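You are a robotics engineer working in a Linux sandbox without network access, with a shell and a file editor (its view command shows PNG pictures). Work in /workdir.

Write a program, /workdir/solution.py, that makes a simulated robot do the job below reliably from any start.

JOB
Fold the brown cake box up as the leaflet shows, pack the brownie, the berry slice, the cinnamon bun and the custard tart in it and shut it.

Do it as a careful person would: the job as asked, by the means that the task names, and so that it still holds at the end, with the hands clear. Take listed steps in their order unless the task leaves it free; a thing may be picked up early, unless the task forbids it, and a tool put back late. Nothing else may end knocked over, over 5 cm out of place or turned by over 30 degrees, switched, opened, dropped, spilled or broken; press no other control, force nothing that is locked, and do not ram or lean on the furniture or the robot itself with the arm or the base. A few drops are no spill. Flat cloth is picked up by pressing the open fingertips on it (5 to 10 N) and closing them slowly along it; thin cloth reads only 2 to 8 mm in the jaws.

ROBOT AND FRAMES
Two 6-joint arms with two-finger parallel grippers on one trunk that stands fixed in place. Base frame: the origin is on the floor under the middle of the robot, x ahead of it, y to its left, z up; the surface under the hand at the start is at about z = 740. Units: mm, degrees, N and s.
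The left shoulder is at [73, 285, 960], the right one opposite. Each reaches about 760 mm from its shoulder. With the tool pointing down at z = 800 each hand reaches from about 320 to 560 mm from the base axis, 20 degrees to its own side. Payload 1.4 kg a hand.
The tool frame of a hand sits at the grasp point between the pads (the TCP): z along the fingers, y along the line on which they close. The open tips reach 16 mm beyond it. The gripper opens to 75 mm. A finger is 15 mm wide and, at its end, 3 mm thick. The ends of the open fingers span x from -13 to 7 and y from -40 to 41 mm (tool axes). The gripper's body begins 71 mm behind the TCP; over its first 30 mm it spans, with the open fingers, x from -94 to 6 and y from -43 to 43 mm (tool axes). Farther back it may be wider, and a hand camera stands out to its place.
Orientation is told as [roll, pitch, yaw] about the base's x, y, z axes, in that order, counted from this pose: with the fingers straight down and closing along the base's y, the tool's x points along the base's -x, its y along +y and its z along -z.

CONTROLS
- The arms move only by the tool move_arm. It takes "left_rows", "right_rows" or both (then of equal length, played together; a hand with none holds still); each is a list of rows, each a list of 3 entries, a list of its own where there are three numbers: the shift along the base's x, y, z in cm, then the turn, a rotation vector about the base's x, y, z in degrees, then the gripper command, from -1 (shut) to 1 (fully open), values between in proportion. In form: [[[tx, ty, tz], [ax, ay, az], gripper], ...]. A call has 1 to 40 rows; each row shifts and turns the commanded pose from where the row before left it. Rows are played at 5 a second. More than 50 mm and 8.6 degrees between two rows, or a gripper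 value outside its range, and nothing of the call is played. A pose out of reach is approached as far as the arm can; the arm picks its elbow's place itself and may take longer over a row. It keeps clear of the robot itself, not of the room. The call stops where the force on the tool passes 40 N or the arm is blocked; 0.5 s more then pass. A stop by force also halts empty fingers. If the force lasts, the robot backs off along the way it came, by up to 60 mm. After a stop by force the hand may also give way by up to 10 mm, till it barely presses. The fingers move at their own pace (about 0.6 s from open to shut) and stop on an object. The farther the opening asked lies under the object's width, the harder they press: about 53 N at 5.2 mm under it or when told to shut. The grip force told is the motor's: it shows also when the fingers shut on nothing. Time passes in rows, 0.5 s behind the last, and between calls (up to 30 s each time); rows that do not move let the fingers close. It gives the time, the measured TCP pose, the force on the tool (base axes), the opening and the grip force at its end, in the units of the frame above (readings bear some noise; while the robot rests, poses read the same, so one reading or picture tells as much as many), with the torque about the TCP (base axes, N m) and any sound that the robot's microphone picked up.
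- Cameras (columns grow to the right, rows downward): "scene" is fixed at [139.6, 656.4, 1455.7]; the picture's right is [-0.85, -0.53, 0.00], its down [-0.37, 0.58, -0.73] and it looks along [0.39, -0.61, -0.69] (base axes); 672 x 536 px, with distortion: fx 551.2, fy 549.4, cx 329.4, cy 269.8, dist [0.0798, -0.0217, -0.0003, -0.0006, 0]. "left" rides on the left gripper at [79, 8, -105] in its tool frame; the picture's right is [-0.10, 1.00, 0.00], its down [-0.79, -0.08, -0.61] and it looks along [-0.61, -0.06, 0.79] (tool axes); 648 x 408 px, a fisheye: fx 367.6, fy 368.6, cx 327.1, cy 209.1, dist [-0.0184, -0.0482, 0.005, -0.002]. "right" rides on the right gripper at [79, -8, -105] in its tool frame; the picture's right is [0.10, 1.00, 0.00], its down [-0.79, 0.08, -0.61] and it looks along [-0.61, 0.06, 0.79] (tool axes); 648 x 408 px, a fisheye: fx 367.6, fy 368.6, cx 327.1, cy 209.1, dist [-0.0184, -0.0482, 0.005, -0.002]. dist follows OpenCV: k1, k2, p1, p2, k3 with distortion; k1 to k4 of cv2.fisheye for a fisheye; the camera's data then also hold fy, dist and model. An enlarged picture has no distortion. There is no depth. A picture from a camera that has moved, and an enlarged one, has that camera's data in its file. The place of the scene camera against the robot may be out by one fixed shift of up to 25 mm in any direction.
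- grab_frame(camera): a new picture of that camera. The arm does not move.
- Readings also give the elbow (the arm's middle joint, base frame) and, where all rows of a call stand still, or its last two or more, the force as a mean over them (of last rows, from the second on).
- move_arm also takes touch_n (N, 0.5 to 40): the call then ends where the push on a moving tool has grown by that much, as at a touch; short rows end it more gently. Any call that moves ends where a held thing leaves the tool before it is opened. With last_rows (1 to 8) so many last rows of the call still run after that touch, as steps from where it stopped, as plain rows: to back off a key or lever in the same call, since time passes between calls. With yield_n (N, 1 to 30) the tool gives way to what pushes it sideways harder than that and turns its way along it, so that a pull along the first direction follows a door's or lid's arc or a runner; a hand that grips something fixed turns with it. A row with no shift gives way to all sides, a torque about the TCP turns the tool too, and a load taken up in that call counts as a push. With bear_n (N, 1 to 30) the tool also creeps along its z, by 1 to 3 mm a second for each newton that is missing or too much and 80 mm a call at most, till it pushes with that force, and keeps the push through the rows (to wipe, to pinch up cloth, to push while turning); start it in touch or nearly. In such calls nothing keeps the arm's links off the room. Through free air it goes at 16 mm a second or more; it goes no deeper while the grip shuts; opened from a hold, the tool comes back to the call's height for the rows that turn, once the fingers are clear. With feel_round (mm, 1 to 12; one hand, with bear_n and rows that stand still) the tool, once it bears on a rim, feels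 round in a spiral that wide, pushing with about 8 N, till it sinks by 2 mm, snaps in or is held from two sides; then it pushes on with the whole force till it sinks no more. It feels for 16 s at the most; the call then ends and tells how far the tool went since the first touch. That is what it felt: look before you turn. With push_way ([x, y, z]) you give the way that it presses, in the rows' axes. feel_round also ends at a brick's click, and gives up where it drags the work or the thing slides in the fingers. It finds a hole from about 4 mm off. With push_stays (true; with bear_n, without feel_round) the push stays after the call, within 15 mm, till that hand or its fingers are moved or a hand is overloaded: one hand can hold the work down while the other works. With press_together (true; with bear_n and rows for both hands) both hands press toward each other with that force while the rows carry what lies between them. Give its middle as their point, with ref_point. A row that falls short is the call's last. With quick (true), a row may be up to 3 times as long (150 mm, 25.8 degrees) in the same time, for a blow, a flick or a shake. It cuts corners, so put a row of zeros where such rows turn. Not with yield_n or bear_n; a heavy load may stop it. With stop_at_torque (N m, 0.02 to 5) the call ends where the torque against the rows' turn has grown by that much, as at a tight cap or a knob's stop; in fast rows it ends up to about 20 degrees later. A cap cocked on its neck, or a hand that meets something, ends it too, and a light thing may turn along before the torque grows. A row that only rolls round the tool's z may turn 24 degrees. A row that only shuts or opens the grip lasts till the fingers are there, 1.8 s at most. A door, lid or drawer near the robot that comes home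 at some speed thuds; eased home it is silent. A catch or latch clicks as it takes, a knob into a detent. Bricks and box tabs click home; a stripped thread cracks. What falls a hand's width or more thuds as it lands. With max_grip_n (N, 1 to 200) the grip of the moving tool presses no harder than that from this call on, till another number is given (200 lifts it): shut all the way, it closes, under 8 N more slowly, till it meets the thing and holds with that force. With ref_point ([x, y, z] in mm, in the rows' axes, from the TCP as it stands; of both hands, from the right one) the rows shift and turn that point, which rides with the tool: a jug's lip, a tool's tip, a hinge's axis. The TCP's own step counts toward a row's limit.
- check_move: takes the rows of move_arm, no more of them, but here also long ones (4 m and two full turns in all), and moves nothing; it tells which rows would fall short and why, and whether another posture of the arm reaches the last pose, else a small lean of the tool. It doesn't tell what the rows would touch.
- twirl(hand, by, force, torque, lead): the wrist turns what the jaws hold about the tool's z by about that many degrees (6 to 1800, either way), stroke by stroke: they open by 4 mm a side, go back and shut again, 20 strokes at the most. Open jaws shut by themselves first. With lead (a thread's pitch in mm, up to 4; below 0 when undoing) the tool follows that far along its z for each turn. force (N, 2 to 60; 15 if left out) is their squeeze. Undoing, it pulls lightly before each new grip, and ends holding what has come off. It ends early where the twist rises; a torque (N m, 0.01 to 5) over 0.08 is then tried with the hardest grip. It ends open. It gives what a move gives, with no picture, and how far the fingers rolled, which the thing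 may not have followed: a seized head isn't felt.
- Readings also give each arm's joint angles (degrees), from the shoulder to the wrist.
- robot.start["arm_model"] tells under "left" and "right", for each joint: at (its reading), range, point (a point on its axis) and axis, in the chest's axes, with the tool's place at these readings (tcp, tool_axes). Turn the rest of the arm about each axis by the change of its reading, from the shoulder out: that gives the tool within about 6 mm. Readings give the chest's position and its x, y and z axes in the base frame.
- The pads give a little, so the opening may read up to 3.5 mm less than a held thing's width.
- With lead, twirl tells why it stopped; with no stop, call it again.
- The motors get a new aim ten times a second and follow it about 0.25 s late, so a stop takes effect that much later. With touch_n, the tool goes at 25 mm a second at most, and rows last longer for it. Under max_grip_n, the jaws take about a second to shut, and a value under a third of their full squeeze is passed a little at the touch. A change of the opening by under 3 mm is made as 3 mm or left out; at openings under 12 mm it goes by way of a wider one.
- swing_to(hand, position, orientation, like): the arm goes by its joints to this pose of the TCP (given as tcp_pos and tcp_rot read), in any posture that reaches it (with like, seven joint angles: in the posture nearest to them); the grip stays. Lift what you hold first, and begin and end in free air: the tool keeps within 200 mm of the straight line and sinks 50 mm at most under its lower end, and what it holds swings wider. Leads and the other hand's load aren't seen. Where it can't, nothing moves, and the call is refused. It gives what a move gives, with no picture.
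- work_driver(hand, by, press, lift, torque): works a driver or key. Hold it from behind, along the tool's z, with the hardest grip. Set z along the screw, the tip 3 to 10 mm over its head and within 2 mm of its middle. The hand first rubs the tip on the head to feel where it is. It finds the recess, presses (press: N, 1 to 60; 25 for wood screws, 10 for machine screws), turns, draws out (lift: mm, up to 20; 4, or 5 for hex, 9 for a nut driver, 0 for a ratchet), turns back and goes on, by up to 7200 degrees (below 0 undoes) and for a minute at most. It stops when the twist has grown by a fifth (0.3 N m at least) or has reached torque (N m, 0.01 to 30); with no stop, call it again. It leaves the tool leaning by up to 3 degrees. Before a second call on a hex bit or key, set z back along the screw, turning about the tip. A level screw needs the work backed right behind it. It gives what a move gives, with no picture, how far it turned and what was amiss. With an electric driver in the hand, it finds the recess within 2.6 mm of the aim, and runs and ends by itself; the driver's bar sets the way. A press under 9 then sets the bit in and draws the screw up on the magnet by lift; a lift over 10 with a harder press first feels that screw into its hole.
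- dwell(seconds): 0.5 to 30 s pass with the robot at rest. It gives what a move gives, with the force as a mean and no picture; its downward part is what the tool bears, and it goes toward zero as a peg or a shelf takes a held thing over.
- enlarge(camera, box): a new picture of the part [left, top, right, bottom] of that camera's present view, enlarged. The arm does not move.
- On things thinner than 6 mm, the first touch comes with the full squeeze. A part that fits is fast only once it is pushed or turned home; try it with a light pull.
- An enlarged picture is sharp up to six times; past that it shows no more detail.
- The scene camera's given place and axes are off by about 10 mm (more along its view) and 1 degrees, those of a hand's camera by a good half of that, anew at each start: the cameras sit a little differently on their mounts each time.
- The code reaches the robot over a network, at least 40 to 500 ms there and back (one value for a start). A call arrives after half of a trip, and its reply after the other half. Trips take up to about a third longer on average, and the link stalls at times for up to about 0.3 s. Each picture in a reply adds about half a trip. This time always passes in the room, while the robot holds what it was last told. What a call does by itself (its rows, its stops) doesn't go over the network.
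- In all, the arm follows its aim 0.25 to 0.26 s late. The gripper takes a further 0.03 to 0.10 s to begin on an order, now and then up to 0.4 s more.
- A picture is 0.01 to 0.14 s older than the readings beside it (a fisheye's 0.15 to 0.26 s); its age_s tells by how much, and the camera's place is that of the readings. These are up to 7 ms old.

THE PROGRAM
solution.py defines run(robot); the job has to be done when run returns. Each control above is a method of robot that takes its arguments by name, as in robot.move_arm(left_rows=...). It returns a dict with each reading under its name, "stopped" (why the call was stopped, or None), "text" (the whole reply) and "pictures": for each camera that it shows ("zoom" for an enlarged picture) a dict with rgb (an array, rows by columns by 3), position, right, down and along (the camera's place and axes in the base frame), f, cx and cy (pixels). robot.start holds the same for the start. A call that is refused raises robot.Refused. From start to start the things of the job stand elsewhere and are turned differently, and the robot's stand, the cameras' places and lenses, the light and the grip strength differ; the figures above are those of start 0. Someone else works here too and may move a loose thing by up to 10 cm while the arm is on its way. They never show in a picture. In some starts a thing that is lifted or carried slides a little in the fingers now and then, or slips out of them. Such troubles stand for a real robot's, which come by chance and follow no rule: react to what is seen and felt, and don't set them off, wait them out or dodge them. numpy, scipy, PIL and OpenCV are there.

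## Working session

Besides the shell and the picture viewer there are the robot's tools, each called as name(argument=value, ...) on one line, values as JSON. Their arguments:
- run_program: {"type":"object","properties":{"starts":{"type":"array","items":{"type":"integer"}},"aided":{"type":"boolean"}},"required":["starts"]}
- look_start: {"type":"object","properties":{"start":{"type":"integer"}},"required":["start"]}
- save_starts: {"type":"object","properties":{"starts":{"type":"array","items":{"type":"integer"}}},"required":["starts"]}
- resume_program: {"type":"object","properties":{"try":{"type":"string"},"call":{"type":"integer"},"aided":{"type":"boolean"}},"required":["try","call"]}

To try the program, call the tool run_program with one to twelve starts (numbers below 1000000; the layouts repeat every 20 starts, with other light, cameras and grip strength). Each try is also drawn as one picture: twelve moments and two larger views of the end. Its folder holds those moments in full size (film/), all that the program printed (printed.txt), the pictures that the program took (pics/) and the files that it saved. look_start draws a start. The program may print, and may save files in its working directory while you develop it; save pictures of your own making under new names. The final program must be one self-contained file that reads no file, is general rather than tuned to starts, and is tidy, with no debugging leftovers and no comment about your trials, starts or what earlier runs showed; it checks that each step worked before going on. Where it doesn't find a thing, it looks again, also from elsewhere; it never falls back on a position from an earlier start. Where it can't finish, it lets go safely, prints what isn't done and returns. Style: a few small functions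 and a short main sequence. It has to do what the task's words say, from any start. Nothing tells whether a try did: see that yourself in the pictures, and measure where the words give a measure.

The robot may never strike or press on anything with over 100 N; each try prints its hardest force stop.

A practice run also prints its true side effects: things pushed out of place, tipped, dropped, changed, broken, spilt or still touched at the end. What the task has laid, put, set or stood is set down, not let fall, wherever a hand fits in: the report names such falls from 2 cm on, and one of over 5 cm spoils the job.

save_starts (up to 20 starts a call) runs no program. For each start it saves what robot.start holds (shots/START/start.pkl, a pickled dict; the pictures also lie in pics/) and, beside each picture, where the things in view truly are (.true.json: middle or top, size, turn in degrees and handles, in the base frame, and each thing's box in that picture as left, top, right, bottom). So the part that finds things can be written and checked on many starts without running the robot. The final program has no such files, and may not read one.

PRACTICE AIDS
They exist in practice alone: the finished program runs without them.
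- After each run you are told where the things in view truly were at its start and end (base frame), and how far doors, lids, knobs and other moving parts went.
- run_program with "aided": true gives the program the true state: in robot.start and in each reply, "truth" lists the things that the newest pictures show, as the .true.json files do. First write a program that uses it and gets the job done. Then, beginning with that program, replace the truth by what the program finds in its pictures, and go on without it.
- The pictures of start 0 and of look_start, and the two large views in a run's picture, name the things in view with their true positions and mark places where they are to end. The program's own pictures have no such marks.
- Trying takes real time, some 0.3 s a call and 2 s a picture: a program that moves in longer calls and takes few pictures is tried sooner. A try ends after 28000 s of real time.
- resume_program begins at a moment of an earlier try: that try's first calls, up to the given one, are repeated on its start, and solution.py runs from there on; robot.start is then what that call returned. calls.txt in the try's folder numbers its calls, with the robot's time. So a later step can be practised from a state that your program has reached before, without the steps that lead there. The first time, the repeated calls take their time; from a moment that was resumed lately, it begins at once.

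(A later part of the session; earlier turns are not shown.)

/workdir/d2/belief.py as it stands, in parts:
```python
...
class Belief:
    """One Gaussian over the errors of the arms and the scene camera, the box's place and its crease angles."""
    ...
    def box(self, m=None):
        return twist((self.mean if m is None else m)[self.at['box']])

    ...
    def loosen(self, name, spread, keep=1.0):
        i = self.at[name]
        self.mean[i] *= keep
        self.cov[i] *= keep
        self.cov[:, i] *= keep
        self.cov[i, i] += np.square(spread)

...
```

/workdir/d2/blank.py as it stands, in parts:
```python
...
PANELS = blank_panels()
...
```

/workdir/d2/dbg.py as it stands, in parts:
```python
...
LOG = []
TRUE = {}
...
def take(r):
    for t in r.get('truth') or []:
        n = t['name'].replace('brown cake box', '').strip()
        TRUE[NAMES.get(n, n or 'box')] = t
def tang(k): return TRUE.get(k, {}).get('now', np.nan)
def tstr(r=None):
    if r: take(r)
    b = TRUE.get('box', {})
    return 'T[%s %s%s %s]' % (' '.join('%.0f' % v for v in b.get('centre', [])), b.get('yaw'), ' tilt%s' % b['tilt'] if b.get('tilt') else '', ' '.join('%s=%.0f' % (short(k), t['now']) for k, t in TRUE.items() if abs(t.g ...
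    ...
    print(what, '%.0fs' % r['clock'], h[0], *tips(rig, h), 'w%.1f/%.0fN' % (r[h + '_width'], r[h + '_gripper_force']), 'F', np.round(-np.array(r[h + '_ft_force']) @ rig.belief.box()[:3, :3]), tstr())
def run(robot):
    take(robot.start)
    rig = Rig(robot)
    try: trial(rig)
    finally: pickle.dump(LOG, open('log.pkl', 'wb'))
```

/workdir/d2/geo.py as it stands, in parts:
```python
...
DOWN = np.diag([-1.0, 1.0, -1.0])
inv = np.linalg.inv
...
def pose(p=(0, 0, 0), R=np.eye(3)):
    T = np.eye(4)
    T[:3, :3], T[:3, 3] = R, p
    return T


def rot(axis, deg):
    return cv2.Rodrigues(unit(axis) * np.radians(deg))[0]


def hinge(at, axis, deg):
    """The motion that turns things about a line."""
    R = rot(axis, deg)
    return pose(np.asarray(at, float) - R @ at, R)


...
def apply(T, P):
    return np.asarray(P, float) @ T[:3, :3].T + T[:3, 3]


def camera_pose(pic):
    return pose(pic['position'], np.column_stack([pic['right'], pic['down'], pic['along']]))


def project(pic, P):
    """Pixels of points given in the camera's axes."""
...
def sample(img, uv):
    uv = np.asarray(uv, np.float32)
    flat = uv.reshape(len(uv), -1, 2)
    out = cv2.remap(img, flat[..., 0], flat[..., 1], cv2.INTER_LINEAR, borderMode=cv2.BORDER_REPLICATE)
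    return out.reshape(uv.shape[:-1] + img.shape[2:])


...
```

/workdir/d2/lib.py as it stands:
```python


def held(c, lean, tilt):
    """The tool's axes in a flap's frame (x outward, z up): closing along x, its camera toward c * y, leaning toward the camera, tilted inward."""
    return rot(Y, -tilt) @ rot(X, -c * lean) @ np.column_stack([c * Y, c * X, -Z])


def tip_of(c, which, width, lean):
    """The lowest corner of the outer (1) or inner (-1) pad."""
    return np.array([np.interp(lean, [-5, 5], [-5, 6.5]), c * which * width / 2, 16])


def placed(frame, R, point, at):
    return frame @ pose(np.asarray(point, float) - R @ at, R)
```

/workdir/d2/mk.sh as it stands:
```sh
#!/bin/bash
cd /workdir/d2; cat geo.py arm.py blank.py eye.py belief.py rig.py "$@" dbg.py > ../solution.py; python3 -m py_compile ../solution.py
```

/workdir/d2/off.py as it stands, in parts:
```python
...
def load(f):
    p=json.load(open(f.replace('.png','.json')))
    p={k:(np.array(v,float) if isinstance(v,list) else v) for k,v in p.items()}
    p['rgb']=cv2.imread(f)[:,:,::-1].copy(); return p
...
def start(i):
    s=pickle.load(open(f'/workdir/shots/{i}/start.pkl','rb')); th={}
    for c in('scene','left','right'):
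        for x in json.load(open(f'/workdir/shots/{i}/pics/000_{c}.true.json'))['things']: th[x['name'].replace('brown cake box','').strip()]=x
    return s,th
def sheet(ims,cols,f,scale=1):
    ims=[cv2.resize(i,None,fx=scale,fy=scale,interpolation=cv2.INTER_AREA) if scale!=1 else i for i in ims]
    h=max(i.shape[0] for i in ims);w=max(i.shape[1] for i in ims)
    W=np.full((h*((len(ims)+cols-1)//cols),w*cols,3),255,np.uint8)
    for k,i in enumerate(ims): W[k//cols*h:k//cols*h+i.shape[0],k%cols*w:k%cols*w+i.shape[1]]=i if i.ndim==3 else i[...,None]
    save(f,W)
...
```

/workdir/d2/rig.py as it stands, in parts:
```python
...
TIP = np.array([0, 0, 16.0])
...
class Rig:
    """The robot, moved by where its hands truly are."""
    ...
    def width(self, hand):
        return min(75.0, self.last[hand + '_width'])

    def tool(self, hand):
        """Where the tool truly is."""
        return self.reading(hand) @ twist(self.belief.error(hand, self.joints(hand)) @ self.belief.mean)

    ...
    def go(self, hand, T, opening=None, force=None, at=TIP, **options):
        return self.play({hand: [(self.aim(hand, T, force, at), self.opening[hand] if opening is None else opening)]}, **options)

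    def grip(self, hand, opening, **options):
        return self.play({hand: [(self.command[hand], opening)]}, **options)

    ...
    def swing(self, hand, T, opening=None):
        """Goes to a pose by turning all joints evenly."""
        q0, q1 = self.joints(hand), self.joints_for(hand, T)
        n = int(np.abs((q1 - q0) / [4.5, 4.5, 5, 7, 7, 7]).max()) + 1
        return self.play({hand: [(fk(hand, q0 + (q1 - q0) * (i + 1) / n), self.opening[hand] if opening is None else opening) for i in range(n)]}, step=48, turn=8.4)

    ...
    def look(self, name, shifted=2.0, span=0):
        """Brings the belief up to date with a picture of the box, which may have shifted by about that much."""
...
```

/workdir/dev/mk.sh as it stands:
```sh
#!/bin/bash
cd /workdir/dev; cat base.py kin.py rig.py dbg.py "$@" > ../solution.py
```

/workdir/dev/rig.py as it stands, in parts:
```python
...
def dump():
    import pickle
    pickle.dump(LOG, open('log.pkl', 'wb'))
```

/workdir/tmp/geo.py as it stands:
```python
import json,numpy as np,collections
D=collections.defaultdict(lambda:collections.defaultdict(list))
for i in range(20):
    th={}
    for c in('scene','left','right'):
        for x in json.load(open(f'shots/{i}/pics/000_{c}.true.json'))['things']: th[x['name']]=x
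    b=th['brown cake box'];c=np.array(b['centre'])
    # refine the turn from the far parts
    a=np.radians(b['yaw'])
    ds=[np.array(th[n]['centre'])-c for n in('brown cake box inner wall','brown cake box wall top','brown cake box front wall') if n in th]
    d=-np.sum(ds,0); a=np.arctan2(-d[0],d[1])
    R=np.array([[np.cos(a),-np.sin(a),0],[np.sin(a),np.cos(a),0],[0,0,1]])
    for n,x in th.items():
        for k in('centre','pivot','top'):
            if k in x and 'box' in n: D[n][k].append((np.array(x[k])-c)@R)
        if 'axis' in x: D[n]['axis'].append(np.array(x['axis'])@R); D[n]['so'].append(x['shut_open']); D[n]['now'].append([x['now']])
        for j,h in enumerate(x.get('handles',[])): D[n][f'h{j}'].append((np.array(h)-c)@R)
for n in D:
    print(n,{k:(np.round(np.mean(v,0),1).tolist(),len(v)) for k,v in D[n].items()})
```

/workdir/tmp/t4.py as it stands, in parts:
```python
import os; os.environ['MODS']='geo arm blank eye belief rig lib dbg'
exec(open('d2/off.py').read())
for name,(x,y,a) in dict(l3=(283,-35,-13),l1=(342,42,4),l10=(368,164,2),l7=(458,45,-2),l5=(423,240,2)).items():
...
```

View /workdir/tmp/a.png

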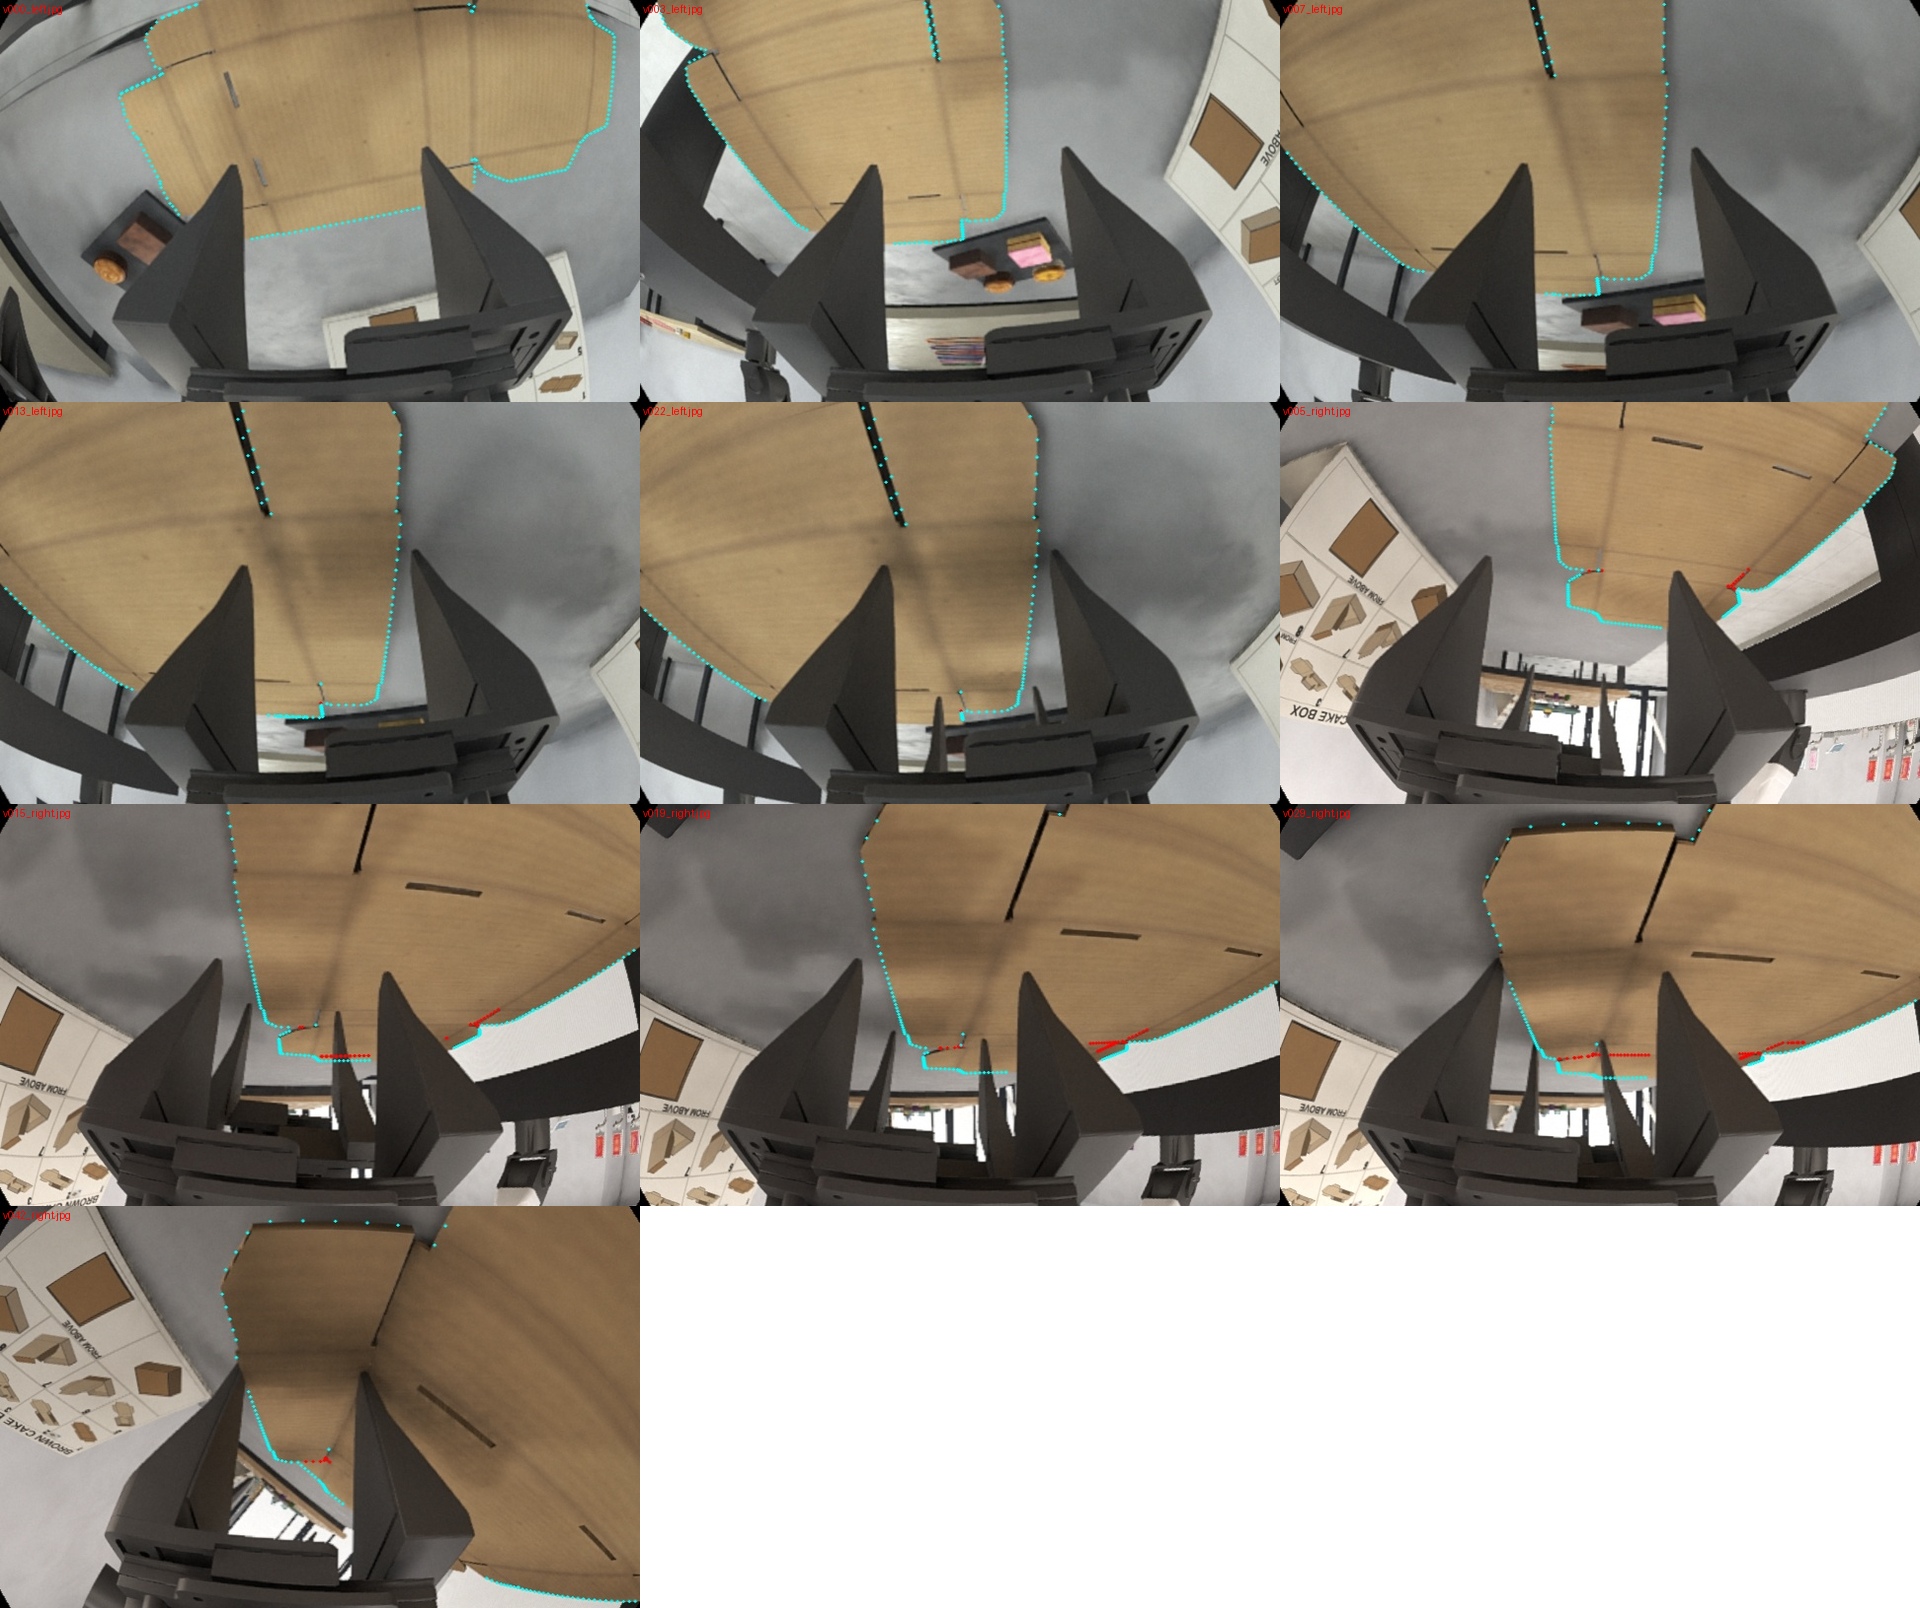

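```bash
cd /workdir
python3 - <<'EOF'
s=open('d2/dbg.py').read()
i=s.index('def run(robot):')
s=s[:i]+'''class Counted:
    def __init__(s, robot, n): s.r, s.n, s.start, s.Refused = robot, n, robot.start, robot.Refused
    def __getattr__(s, k):
        def f(**kw):
            out = getattr(s.r, k)(**kw); s.n += 1; take(out); return out
        return f
def mark(rig, name):
    d = {k: v for k, v in rig.__dict__.items() if k not in ('robot', 'belief', 'last')}
    pickle.dump({'rig': d, 'belief': rig.belief.__dict__, 'last': {k: v for k, v in rig.last.items() if k != 'pictures'}, 'n': rig.robot.n, 'name': name, 'true': TRUE}, open('mark_%s.pkl' % name, 'wb'))
    print('== mark', name, 'call', rig.robot.n, '%.0fs' % rig.last['clock'], tstr())
STAGE = [None]
def stage(rig, name):
    """True if this stage is to be run."""
    if STAGE[0] in (None, name):
        STAGE[0] = None; mark(rig, name); return True
    return False
def run(robot):
    take(robot.start)
    if 'RESUME' in globals():
        import base64, zlib
        d = pickle.loads(zlib.decompress(base64.b64decode(RESUME)))
        rig = Rig.__new__(Rig); rig.__dict__.update(d['rig']); rig.belief = Belief(); rig.belief.__dict__.update(d['belief'])
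        rig.last, rig.robot, STAGE[0] = d['last'], Counted(robot, d['n']), d['name']; TRUE.update(d['true'])
    else: rig = Rig(Counted(robot, 0))
    try: trial(rig)
    finally: pickle.dump(LOG, open('log.pkl', 'wb'))
'''
open('d2/dbg.py','w').write(s)
open('d2/mk.sh','w').write('''#!/bin/bash
# mk.sh [-r mark.pkl] files...
R=""; if [ "$1" = "-r" ]; then R=$(realpath $2); shift 2; fi
cd /workdir/d2; cat geo.py arm.py blank.py eye.py belief.py rig.py "$@" dbg.py > ../solution.py
if [ -n "$R" ]; then python3 -c "
import base64,zlib,pickle,sys
b=open('$R','rb').read(); print('RESUME =',base64.b64encode(zlib.compress(b))); print('resume at call',pickle.loads(b)['n'],file=sys.stderr)" >> ../solution.py; fi
python3 -m py_compile ../solution.py
''')
EOF
cat > d2/e2.py <<'EOF'


def trial(rig):
    s = 1
    def F(): return rig.belief.box() @ pose([s * 86.5, 0, 0], rot(Z, 90 - 90 * s))
    C = {'left': s, 'right': -s}; LEAN = {'left': 25, 'right': 30}
    def put(h, which, x, z, tilt, w, force=(0, 0, 0), y=72, cmd=None, **kw):
        c = C[h]; at = tip_of(c, which, w, LEAN[h])
        T = placed(F(), held(c, LEAN[h], tilt), [x, c * y, z], at)
        rig.go(h, T, w if cmd is None else cmd, F()[:3, :3] @ force, at, **kw)
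        return T
    def tip(h, which): return apply(inv(F()) @ rig.tool(h), tip_of(C[h], which, rig.width(h), LEAN[h]))
    def tell(h, what):
        r = rig.last
        print(what, h[0], tip(h, -1), tip(h, 1), 'w%.1f/%.0fN' % (r[h + '_width'], r[h + '_gripper_force']), 'F', np.round(-np.array(r[h + '_ft_force']) @ F()[:3, :3]), 'M%.2f' % (np.array(r[h + '_moment']) @ F()[:3, 1]), tstr())
    def see(h, *free):
        for k in free: rig.belief.loosen(k, 10)
        rig.look(h, shifted=1)
    def bite(h, reach, force):
        w = reach + 14
        put(h, 1, reach + 4, 0, -6, w, (0, 0, -3), step=8)
        put(h, -1, -10, 3, -3.5, w, (0, 0, -16), step=5)
        rig.grip(h, 0, max_grip_n=force, wait=5); tell(h, 'bite')
    def tiltto(h, t, f=16):
        put(h, -1, tip(h, -1)[0], 3, t, rig.width(h), (0, 0, -f), cmd=0, turn=3); tell(h, 'tilt %d' % t)
    def let(h):
        put(h, -1, tip(h, -1)[0], 4, 0, 70, step=5)
    A, B = 'left', 'right'
    if stage(rig, 'a'):
        rig.look('left', span=250); rig.look('scene', shifted=0)
        for h in ('left', 'right'):
            rig.swing(h, placed(F(), held(C[h], LEAN[h], 0), [20, C[h] * 130, 130], TIP))
            rig.look(h, shifted=5, span=30)
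        for h in ('left', 'right'):
            put(h, 1, 58, 20, -5, 66); see(h)
        bite(A, 51, 7); tiltto(A, 4)
        bite(B, 51, 8); let(A); tiltto(B, 20)
        bite(A, 46, 9); let(B); tiltto(A, 20)
        bite(B, 36, 10); let(A); tell(B, 'let')
        put(A, -1, -10, 90, 0, 70, y=100); rig.swing(A, pose([300, 300, 950], DOWN))
    if stage(rig, 'b'):
        for w in (30, 24, 18, 12, 6, 3):
            put(B, -1, -2, 3, 0, w, (0, 0, -16), cmd=w, max_grip_n=30); tell(B, 'close')
        def face(a, w, f=8, cmd=None, **kw):
            R = held(C[B], LEAN[B], a - 90); at = tip_of(C[B], 0, 0, LEAN[B])
            rig.go(B, placed(F(), R, apply(hinge([0, 0, 1.5], -Y, a), [12, C[B] * 72, 1.5]), at), w, F()[:3, :3] @ [0, 0, -f], at, **kw)
        rest = 90
        for a in (90, 105, 120, 135, 150):
            face(rest, 14, 0, turn=4); rig.grip(B, 0, wait=3, max_grip_n=40)
            face(a, 0, turn=4); tell(B, 'at %d' % a)
            face(a - 15, 0, turn=4); tell(B, 'at %d' % (a - 15))
            face(a - 28, 0, turn=4); tell(B, 'at %d' % (a - 28))
            rig.grip(B, 22, wait=3); tell(B, 'free')
            rest = tang(('side', s))
        rig.last = rig.robot.dwell(seconds=25); tell(B, 'later')
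        see(B, ('side', s))
EOF
d2/mk.sh lib.py e2.py
```

```text
(no output)
```

run_program(starts=[21], aided=true)

```text
start 21: the program crashed; ended at 88 s after 40 calls; force stops 0; side effects: cake box right side is still touched; picture: runs/021_start21/film.png
truly, at the start (base frame, mm): brown cake box middle [342.0, 42.0, 741.0], turned 4.0 degrees; brownie middle [450.0, -200.0, 759.0], turned 31.0 degrees; brown cake box inside top [342.0, 44.0, 743.0], turned 4.0 degrees; berry slice middle [529.0, -158.0, 759.0], turned 25.0 degrees; cinnamon bun middle [495.0, -283.0, 761.0], turned 48.0 degrees; custard tart middle [572.0, -240.0, 759.0], turned 28.0 degrees; brown cake box left side middle [230.0, 34.0, 741.0], turned to -0.0 degrees (shut 90.0, open 0.0); brown cake box left front ear middle [239.0, -83.0, 741.0], turned to -0.0 degrees (shut 90.0, open 0.0); brown cake box left back ear middle [222.0, 151.0, 741.0], turned to 0.0 degrees (shut 90.0, open 0.0); brown cake box front wall middle [351.0, -75.0, 741.0], turned to -0.0 degrees (shut 90.0, open 0.0); brown cake box back wall middle [334.0, 159.0, 741.0], turned to -0.0 degrees (shut 90.0, open 0.0); brown cake box inner wall middle [355.0, -132.0, 741.0], turned to 0.0 degrees (shut 90.0, open 0.0); brown cake box wall top middle [353.0, -104.0, 741.0], turned to -0.0 degrees (shut 90.0, open 0.0); brown cake box right side middle [454.0, 50.0, 741.0], turned to 0.0 degrees (shut 90.0, open 0.0); serving slate middle [512.0, -220.0, 744.0], turned 28.0 degrees; brown cake box right front ear middle [463.0, -67.0, 741.0], turned to -0.0 degrees (shut 90.0, open 0.0)
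truly, at the end (base frame, mm): brown cake box middle [341.0, 40.0, 742.0], turned 5.0 degrees; brownie middle [450.0, -200.0, 759.0], turned 31.0 degrees; brown cake box inside top [340.0, 42.0, 744.0], turned 5.0 degrees; berry slice middle [529.0, -158.0, 759.0], turned 25.0 degrees; cinnamon bun middle [495.0, -283.0, 761.0], turned 48.0 degrees; custard tart middle [572.0, -240.0, 759.0], turned 28.0 degrees; brown cake box right front ear middle [444.0, -68.0, 768.0], turned to 0.0 degrees (shut 90.0, open 0.0); brown cake box right side middle [433.0, 49.0, 767.0], turned to 75.0 degrees (shut 90.0, open 0.0); brown cake box front wall middle [351.0, -76.0, 744.0], turned to 0.0 degrees (shut 90.0, open 0.0); brown cake box wall top middle [354.0, -105.0, 744.0], turned to -0.0 degrees (shut 90.0, open 0.0); brown cake box inner wall middle [356.0, -133.0, 744.0], turned to -0.0 degrees (shut 90.0, open 0.0); brown cake box right back ear middle [423.0, 165.0, 766.0], turned to 0.0 degrees (shut 90.0, open 0.0); serving slate middle [512.0, -220.0, 744.0], turned 28.0 degrees; brown cake box left front ear middle [240.0, -87.0, 744.0], turned to 0.0 degrees (shut 90.0, open 0.0); brown cake box lid middle [320.0, 269.0, 742.0], turned to -0.0 degrees (shut 90.0, open 0.0); brown cake box back wall middle [330.0, 157.0, 741.0], turned to 0.6 degrees (shut 90.0, open 0.0)
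truly, parts that move: brown cake box left side turns from 90 (shut) to 0 (open) degrees: -0 at the start, -0 to -0 on the way, -0 at the end; brown cake box left front ear turns from 90 (shut) to 0 (open) degrees: -0 at the start, -0 to -0 on the way, 0 at the end; brown cake box left back ear turns from 90 (shut) to 0 (open) degrees: 0 at the start, 0 to 0 on the way, 0 at the end; brown cake box front wall turns from 90 (shut) to 0 (open) degrees: -0 at the start, -0 to 0.1 on the way, 0 at the end; brown cake box back wall turns from 90 (shut) to 0 (open) degrees: -0 at the start, -0 to 0.6 on the way, 0.6 at the end; brown cake box inner wall turns from 90 (shut) to 0 (open) degrees: 0 at the start, 0 to 0 on the way, -0 at the end; brown cake box wall top turns from 90 (shut) to 0 (open) degrees: -0 at the start, -0 to -0 on the way, -0 at the end; brown cake box right side turns from 90 (shut) to 0 (open) degrees: 0 at the start, 0 to 88 on the way, 75 at the end
.0 side+=55]
let r [ -1.9 -74.5   0.8] [ 27.7 -74.7  -1.3] w29.6/6N F [  0.   2. -18.] M0.41 T[345 42 741 4.0 side+=55]
== mark b call 30 74s T[345 42 741 4.0 side+=79]
close r [ -0.6 -74.4   1.1] [ 29.4 -74.7   1.1] w30.0/1N F [ -2.   2. -16.] M0.27 T[345 42 742 4.0 side+=57]
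close r [ -0.2 -74.5   0.8] [ 24.2 -74.7   1. ] w24.4/2N F [ -2.   2. -16.] M0.28 T[345 42 742 4.0 side+=63]
  ! 78 ['stopped in row 1 (right hand): the held thing left the tool; the commanded pose is now the measured one']
close r [  0.7 -73.1   3.2] [ 17.9 -73.4   3.2] w17.2/2N F [ 0.  1. -5.] M0.21 T[345 42 742 4.0 side+=71]
close r [  0.5 -74.2   0.2] [ 11.4 -74.3   0.2] w10.9/2N F [  1.   2. -17.] M0.19 T[346 42 742 4.0 side+=79]
close r [  0.5 -74.3   0.2] [  6.8 -74.4   0.3] w6.3/3N F [  0.   3. -17.] M0.21 T[346 42 741 4.0 side+=84]
  ! 82 ['stopped in row 1 (right hand): the held thing left the tool; the commanded pose is now the measured one']
close r [  0.4 -72.6   2.9] [  6.5 -72.7   3. ] w6.1/2N F [ 2.  1. -2.] M0.05 T[345 43 742 4.0 side+=85]
at 90 r [ -7.3 -76.8   7.5] [ -5.2 -76.8   7.5] w2.1/54N F [-1. -0. -1.] M0.14 T[336 39 743 4.0 tilt1 side+=88]
at 75 r [ -0.5 -75.5   6.9] [  1.5 -75.5   6.3] w2.1/53N F [ 4.  2. -1.] M0.08 T[341 40 742 5.0 tilt1 side+=75]
Traceback (most recent call last):
  File "solution.py", line 714, in run
    try: trial(rig)
         ~~~~~^^^^^
  File "solution.py", line 643, in trial
    face(a - 28, 0, turn=4); tell(B, 'at %d' % (a - 28))
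    ~~~~^^^^^^^^^^^^^^^^^^^
  File "solution.py", line 637, in face
    rig.go(B, placed(F(), R, apply(hinge([0, 0, 1.5], -Y, a), [12, C[B] * 72, 1.5]), at), w, F()[:3, :3] @ [0, 0, -f], at, **kw)
    ~~~~~~^^^^^^^^^^^^^^^^^^^^^^^^^^^^^^^^^^^^^^^^^^^^^^^^^^^^^^^^^^^^^^^^^^^^^^^^^^^^^^^^^^^^^^^^^^^^^^^^^^^^^^^^^^^^^^^^^^^^^^
  File "solution.py", line 529, in go
    return self.play({hand: [(self.aim(hand, T, force, at), self.opening[hand] if opening is None else opening)]}, **options)
                              ~~~~~~~~^^^^^^^^^^^^^^^^^^^^
  File "solution.py", line 500, in aim
    q = self.joints_for(hand, T)
  File "solution.py", line 492, in joints_for
    raise Trouble(f'the {hand} hand cannot reach {T[:3, 3].round()}')
<run_path>.Trouble: the right hand cannot reach [447. -24. 767.]
```

```bash
cd /workdir && head -24 runs/021_start21/printed.txt | cut -c1-220; python3 - <<'EOF'
import pickle
L=pickle.load(open('runs/021_start21/log.pkl','rb'))
for e in L[-14:]:
    r=e['r']; print(r['clock'], r['right_width'], r['right_gripper_force'], r['right_moment'], [ (t['name'][15:],t.get('now')) for t in r['truth'] if 'right side' in t['name']])
EOF
```

```text
== mark a call 0 0s T[342 42 741 4.0 ]
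mount left [-2.8  3.6 -0.  -0.3 -0.   0.4] 0.93
  v000 left 169/173 B[344 48 740.0 5.3 ] T[342 42 741 4.0 ]
  v001 scene 210/346 B[343 48 740.2 4.1 ] T[342 42 741 4.0 ]
  v003 left 115/155 B[336 44 739.7 4.2 ] T[342 42 741 4.0 ]
mount right [ 7.8  2.2 -3.1 -0.3  0.3  0.1] 0.96
  v005 right 164/178 B[341 41 739.8 4.9 ] T[342 42 741 4.0 ]
  v007 left 98/128 B[340 41 740.2 4.4 ] T[342 42 741 4.0 ]
  v009 right 142/166 B[341 42 739.5 4.4 ] T[342 42 741 4.0 ]
bite l [ 2.1 75.3  1.9] [51.  75.2 -0.2] w48.9/6N F [ -0.  -2. -19.] M0.47 T[345 42 741 4.0 ]
tilt 4 l [ 1.9 75.4  2.5] [50.5 75.4  5.7] w48.7/6N F [ -1.  -2. -18.] M0.63 T[345 42 741 4.0 side+=7]
bite r [ -2.4 -75.7   0.9] [ 51.9 -75.4  -1.8] w54.4/5N F [  1.   2. -15.] M0.06 T[345 42 741 4.0 side+=7]
tilt 20 r [  2.9 -75.4   1.5] [ 46.8 -76.   17.7] w46.8/12N F [ -0.   0. -13.] M0.43 T[345 42 742 4.0 side+=28]
bite l [-1.6 73.8  2. ] [44.6 73.4 -0.4] w46.2/9N F [ -1.  -1. -17.] M0.36 T[345 43 741 4.0 side+=28]
tilt 20 l [-1. 73.  3.] [39.4 73.4 17.2] w42.8/8N F [  1.  -2. -21.] M0.62 T[345 43 741 4.0 side+=52]
bite r [ -1.6 -74.6   0.8] [ 27.9 -74.7  -1.3] w29.6/7N F [  1.   2. -15.] M0.37 T[345 42 741 4.0 side+=55]
let r [ -1.9 -74.5   0.8] [ 27.7 -74.7  -1.3] w29.6/6N F [  0.   2. -18.] M0.41 T[345 42 741 4.0 side+=55]
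== mark b call 30 74s T[345 42 741 4.0 side+=79]
close r [ -0.6 -74.4   1.1] [ 29.4 -74.7   1.1] w30.0/1N F [ -2.   2. -16.] M0.27 T[345 42 742 4.0 side+=57]
close r [ -0.2 -74.5   0.8] [ 24.2 -74.7   1. ] w24.4/2N F [ -2.   2. -16.] M0.28 T[345 42 742 4.0 side+=63]
  ! 78 ['stopped in row 1 (right hand): the held thing left the tool; the commanded pose is now the measured one']
close r [  0.7 -73.1   3.2] [ 17.9 -73.4   3.2] w17.2/2N F [ 0.  1. -5.] M0.21 T[345 42 742 4.0 side+=71]
close r [  0.5 -74.2   0.2] [ 11.4 -74.3   0.2] w10.9/2N F [  1.   2. -17.] M0.19 T[346 42 742 4.0 side+=79]
close r [  0.5 -74.3   0.2] [  6.8 -74.4   0.3] w6.3/3N F [  0.   3. -17.] M0.21 T[346 42 741 4.0 side+=84]
64.9 29.6 6.8 [0.1, 0.38, -0.1] [('right side', 54.8)]
67.5 29.6 6.3 [0.0, 0.41, -0.02] [('right side', 54.8)]
68.8 29.4 5.9 [0.07, 0.38, -0.02] [('right side', 54.9)]
74.5 6.9 4.7 [0.1, 0.2, -0.09] [('right side', 78.6)]
75.8 30.0 0.8 [0.02, 0.27, 0.04] [('right side', 56.6)]
76.7 24.4 1.6 [-0.03, 0.28, 0.03] [('right side', 63.3)]
78.2 17.2 1.7 [-0.08, 0.2, 0.0] [('right side', 71.3)]
79.6 10.9 2.2 [0.1, 0.2, -0.06] [('right side', 79.1)]
81.0 6.3 2.7 [0.04, 0.21, -0.04] [('right side', 84.4)]
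82.2 6.1 1.7 [0.05, 0.05, -0.03] [('right side', 85.4)]
83.5 13.9 1.2 [-0.03, 0.09, -0.03] [('right side', 73.8)]
85.4 2.1 53.2 [0.12, 0.14, 0.06] [('right side', 87.4)]
86.2 2.1 53.5 [0.17, 0.15, -0.07] [('right side', 88.0)]
87.7 2.1 52.7 [0.19, 0.09, 0.06] [('right side', 75.0)]
```

```bash
cd /workdir && python3 - <<'EOF'
s=open('d2/e2.py').read()
i=s.index("    if stage(rig, 'b'):")
s=s[:i]+'''    if stage(rig, 'b'):
        def face(a, w, f=8, r=14, **kw):
            R = held(C[B], LEAN[B], a - 90); at = tip_of(C[B], 0, 0, LEAN[B])
            rig.go(B, placed(F(), R, apply(hinge([0, 0, 1.5], -Y, a), [r, C[B] * 72, 1.5]), at), w, F()[:3, :3] @ [0, 0, -f], at, **kw)
        rig.grip(B, 70, wait=3); tell(B, 'free')
        for a in (90, 105, 120, 135, 150):
            face(85, 70, 0, turn=6, step=10); rig.grip(B, 0, wait=5, max_grip_n=25); tell(B, 'shut')
            face(a, 0, turn=4); tell(B, 'at %d' % a)
            face(max(a - 15, 85), 0, turn=4); tell(B, 'at %d' % (a - 15))
            rig.grip(B, 70, wait=3); tell(B, 'free')
        rig.last = rig.robot.dwell(seconds=25); tell(B, 'later')
        rig.last = rig.robot.dwell(seconds=25); tell(B, 'later')
'''
open('d2/e2.py','w').write(s)
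EOF
d2/mk.sh -r runs/021_start21/mark_b.pkl lib.py e2.py
```

```text
resume at call 30
```

resume_program(try="runs/021_start21", call=30, aided=true)

```text
start 21: the program ran to its end; ended at 189 s after 28 calls; force stops 0; side effects: cake box is still touched; picture: runs/022_start21/film.png
truly, at the start (base frame, mm): brown cake box middle [342.0, 42.0, 741.0], turned 4.0 degrees; brownie middle [450.0, -200.0, 759.0], turned 31.0 degrees; brown cake box inside top [342.0, 44.0, 743.0], turned 4.0 degrees; berry slice middle [529.0, -158.0, 759.0], turned 25.0 degrees; cinnamon bun middle [495.0, -283.0, 761.0], turned 48.0 degrees; custard tart middle [572.0, -240.0, 759.0], turned 28.0 degrees; brown cake box left side middle [230.0, 34.0, 741.0], turned to -0.0 degrees (shut 90.0, open 0.0); brown cake box left front ear middle [239.0, -83.0, 741.0], turned to -0.0 degrees (shut 90.0, open 0.0); brown cake box left back ear middle [222.0, 151.0, 741.0], turned to 0.0 degrees (shut 90.0, open 0.0); brown cake box front wall middle [351.0, -75.0, 741.0], turned to -0.0 degrees (shut 90.0, open 0.0); brown cake box back wall middle [334.0, 159.0, 741.0], turned to -0.0 degrees (shut 90.0, open 0.0); brown cake box inner wall middle [355.0, -132.0, 741.0], turned to 0.0 degrees (shut 90.0, open 0.0); brown cake box wall top middle [353.0, -104.0, 741.0], turned to -0.0 degrees (shut 90.0, open 0.0); brown cake box right side middle [454.0, 50.0, 741.0], turned to 0.0 degrees (shut 90.0, open 0.0); serving slate middle [512.0, -220.0, 744.0], turned 28.0 degrees; brown cake box right front ear middle [463.0, -67.0, 741.0], turned to -0.0 degrees (shut 90.0, open 0.0)
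truly, at the end (base frame, mm): brown cake box middle [343.0, 57.0, 742.0], turned 2.0 degrees; brownie middle [450.0, -200.0, 759.0], turned 31.0 degrees; brown cake box inside top [343.0, 59.0, 743.0], turned 2.0 degrees; berry slice middle [529.0, -158.0, 759.0], turned 25.0 degrees; cinnamon bun middle [495.0, -283.0, 761.0], turned 48.0 degrees; custard tart middle [572.0, -240.0, 759.0], turned 28.0 degrees; brown cake box right front ear middle [440.0, -56.0, 766.0], turned to -1.1 degrees (shut 90.0, open 0.0); brown cake box right side middle [435.0, 61.0, 767.0], turned to 78.3 degrees (shut 90.0, open 0.0); brown cake box front wall middle [348.0, -60.0, 742.0], turned to 0.9 degrees (shut 90.0, open 0.0); brown cake box wall top middle [349.0, -89.0, 742.0], turned to 0.0 degrees (shut 90.0, open 0.0); brown cake box inner wall middle [350.0, -117.0, 743.0], turned to 0.0 degrees (shut 90.0, open 0.0); brown cake box left front ear middle [236.0, -65.0, 742.0], turned to 1.3 degrees (shut 90.0, open 0.0); brown cake box right back ear middle [430.0, 178.0, 766.0], turned to -1.0 degrees (shut 90.0, open 0.0); brown cake box lid middle [333.0, 286.0, 741.0], turned to 0.0 degrees (shut 90.0, open 0.0); brown cake box left side middle [231.0, 52.0, 742.0], turned to 0.1 degrees (shut 90.0, open 0.0); serving slate middle [512.0, -220.0, 744.0], turned 28.0 degrees
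truly, parts that move: brown cake box left side turns from 90 (shut) to 0 (open) degrees: -0 at the start, -0 to 0.1 on the way, 0.1 at the end; brown cake box left front ear turns from 90 (shut) to 0 (open) degrees: -0 at the start, -0 to 1.9 on the way, 1.3 at the end; brown cake box left back ear turns from 90 (shut) to 0 (open) degrees: 0 at the start, 0 to 0 on the way, 0 at the end; brown cake box front wall turns from 90 (shut) to 0 (open) degrees: -0 at the start, -0 to 2 on the way, 0.9 at the end; brown cake box back wall turns from 90 (shut) to 0 (open) degrees: -0 at the start, -2.1 to -0 on the way, -0.1 at the end; brown cake box inner wall turns from 90 (shut) to 0 (open) degrees: 0 at the start, 0 to 0 on the way, 0 at the end; brown cake box wall top turns from 90 (shut) to 0 (open) degrees: -0 at the start, -0 to -0 on the way, 0 at the end; brown cake box right side turns from 90 (shut) to 0 (open) degrees: 0 at the start, 0 to 141.6 on the way, 78.3 at the end

at 90 r [-20.7 -69.8  23.3] [-18.  -69.8  23.1] w2.7/25N F [  2.   4. -24.] M0.34 T[321 45 742 2.0 side+=82]
at 75 r [-18.4 -69.7  23.7] [-15.8 -69.8  23.3] w2.7/24N F [  3.   3. -17.] M0.28 T[321 45 741 2.0 side+=78]
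free r [-38.  -78.8  13.3] [ 31.9 -79.3   5.7] w70.3/0N F [2. 1. 0.] M0.06 T[319 45 742 2.0 side+=42]
shut r [-10.9 -71.   25.3] [ -0.1 -71.2  23.9] w10.9/24N F [  0.   4. -14.] M0.31 T[318 43 742 3.0 side+=58]
at 105 r [-15.7 -67.9  21. ] [ -3.8 -68.3  23.7] w12.2/27N F [  6.   6. -28.] M0.59 T[322 46 742 4.0 side+=75]
at 90 r [ -8.4 -66.8  23.7] [  3.8 -67.1  23.5] w12.2/27N F [  2.   3. -19.] M0.36 T[322 46 742 4.0 side+=61]
free r [-39.6 -77.9  10.7] [ 30.  -78.4   9.6] w69.7/0N F [ 1.  0. -0.] M0.04 T[320 46 742 4.0 side+=42]
shut r [-15.1 -70.1  25.7] [ -7.6 -70.3  24.6] w7.6/20N F [ -0.   3. -16.] M0.42 T[318 46 742 4.0 side+=67]
at 120 r [ -6.4 -57.1  20.2] [ -4.3 -57.1  21.5] w2.5/20N F [ 1. -3. -9.] M0.01 T[346 64 741 4.0 side+=120]
at 105 r [  0.1 -58.3  22.3] [  2.3 -58.3  22.9] w2.3/26N F [  4.  -0. -13.] M-0.05 T[348 63 742 5.0 side+=106]
free r [-38.2 -71.9   2.6] [ 29.  -72.   20.3] w69.5/0N F [-1. -1. -5.] M0.17 T[338 58 741 2.0 side+=61]
shut r [ -5.6 -71.8  17.3] [ -3.1 -71.8  17.1] w2.5/27N F [-0. -0. -2.] M0.12 T[336 56 742 3.0 side+=84]
at 135 r [-12.3 -71.5   9.9] [-10.5 -71.6  11.6] w2.5/27N F [-1. -0. -6.] M0.04 T[340 57 742 4.0 side+=134 ear--=1]
at 120 r [ -7.  -70.6  12.2] [ -4.9 -70.6  13.5] w2.5/27N F [ 2.  1. -7.] M-0.06 T[343 59 742 3.0 side+=121 ear--=1]
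free r [-26.2 -72.2   0.7] [ 32.5 -73.5  38.2] w69.7/0N F [-1.  2. -9.] M0.22 T[340 58 742 3.0 side+=69 ear--=1]
shut r [ -3.9 -73.4  16.7] [ -1.4 -73.4  16.4] w2.5/28N F [ 1.  0. -4.] M0.05 T[338 56 742 4.0 ear+-=-1 side+=84 ear--=1]
at 150 r [-11.9 -72.9   7.4] [ -8.4 -73.1  13.6] w7.1/27N F [ -4.   2. -11.] M1.05 T[344 57 745 2.0 tilt2 ear+-=-7 side+=142 front=2 ear++=-10 ear--=2 lid=-1 back=-2]
at 135 r [-10.7 -74.8   9.1] [ -8.9 -74.9  10.9] w2.5/21N F [-1. -2. -4.] M-0.04 T[343 57 742 2.0 ear+-=-5 side+=136 front=1 ear++=-4 ear--=1]
free r [-19.1 -73.5   0.4] [ 25.9 -75.6  53.1] w69.3/0N F [  3.   3. -16.] M0.31 T[343 57 742 2.0 ear+-=-1 side+=78 front=1 ear++=-1 ear--=1]
later r [-19.  -73.2   0.5] [ 26.  -75.4  53.2] w69.3/0N F [  1.   3. -13.] M0.13 T[343 57 742 2.0 ear+-=-1 side+=78 front=1 ear++=-1 ear--=1]
later r [-18.9 -73.    0.6] [ 26.2 -75.2  53.4] w69.5/0N F [  1.   1. -12.] M0.10 T[343 57 742 2.0 ear+-=-1 side+=78 front=1 ear++=-1 ear--=1]
```

```bash
cd /workdir
cat > tmp/t5.py <<'EOF'
import os; os.environ['MODS']='geo arm blank'
exec(open('d2/off.py').read())
ims=[]
xs=np.arange(860,60,-2.6); ys=np.arange(740,-480,-2.6)
G=np.stack(np.meshgrid(xs,ys,indexing='ij'),-1); G=np.concatenate([G,np.full(G.shape[:2]+(1,),740)],-1)
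for i in range(20):
    s,th=start(i); pic=s['pictures']['scene']
    P=apply(inv(camera_pose(pic)),G); uv=project(pic,P)
    im=sample(pic['rgb'],uv); im[(uv<0).any(-1)|(uv[...,0]>671)|(uv[...,1]>535)]=0
    im=np.ascontiguousarray(im)
    px=lambda p:(int((740-p[1])/2.6),int((860-p[0])/2.6))
    for x in range(200,900,100): cv2.line(im,px((x,740)),px((x,700)),(255,255,0),1)
    cv2.line(im,px((400,740)),px((400,-480)),(255,255,0),1); cv2.line(im,px((60,0)),px((860,0)),(255,255,0),1)
    b=th['']; B=pose(b['centre'],rot(Z,b['yaw']))
    for n,p in PANELS.items():
        cv2.polylines(im,[np.array([px(apply(B,[*q,0])) for q in p[3]])],True,(255,0,0),1)
    b=th.get('serving slate')
    if b:
        B=pose(b['centre'],rot(Z,b['yaw'])); cv2.polylines(im,[np.array([px(apply(B,[u*85,v*95,0])) for u,v in((1,1),(1,-1),(-1,-1),(-1,1))])],True,(0,255,0),1)
    cv2.putText(im,str(i),(5,20),0,.7,(255,255,255),2); ims.append(im)
sheet(ims,4,'tmp/a.png')
EOF
python3 tmp/t5.py
```

```text
(no output)
```

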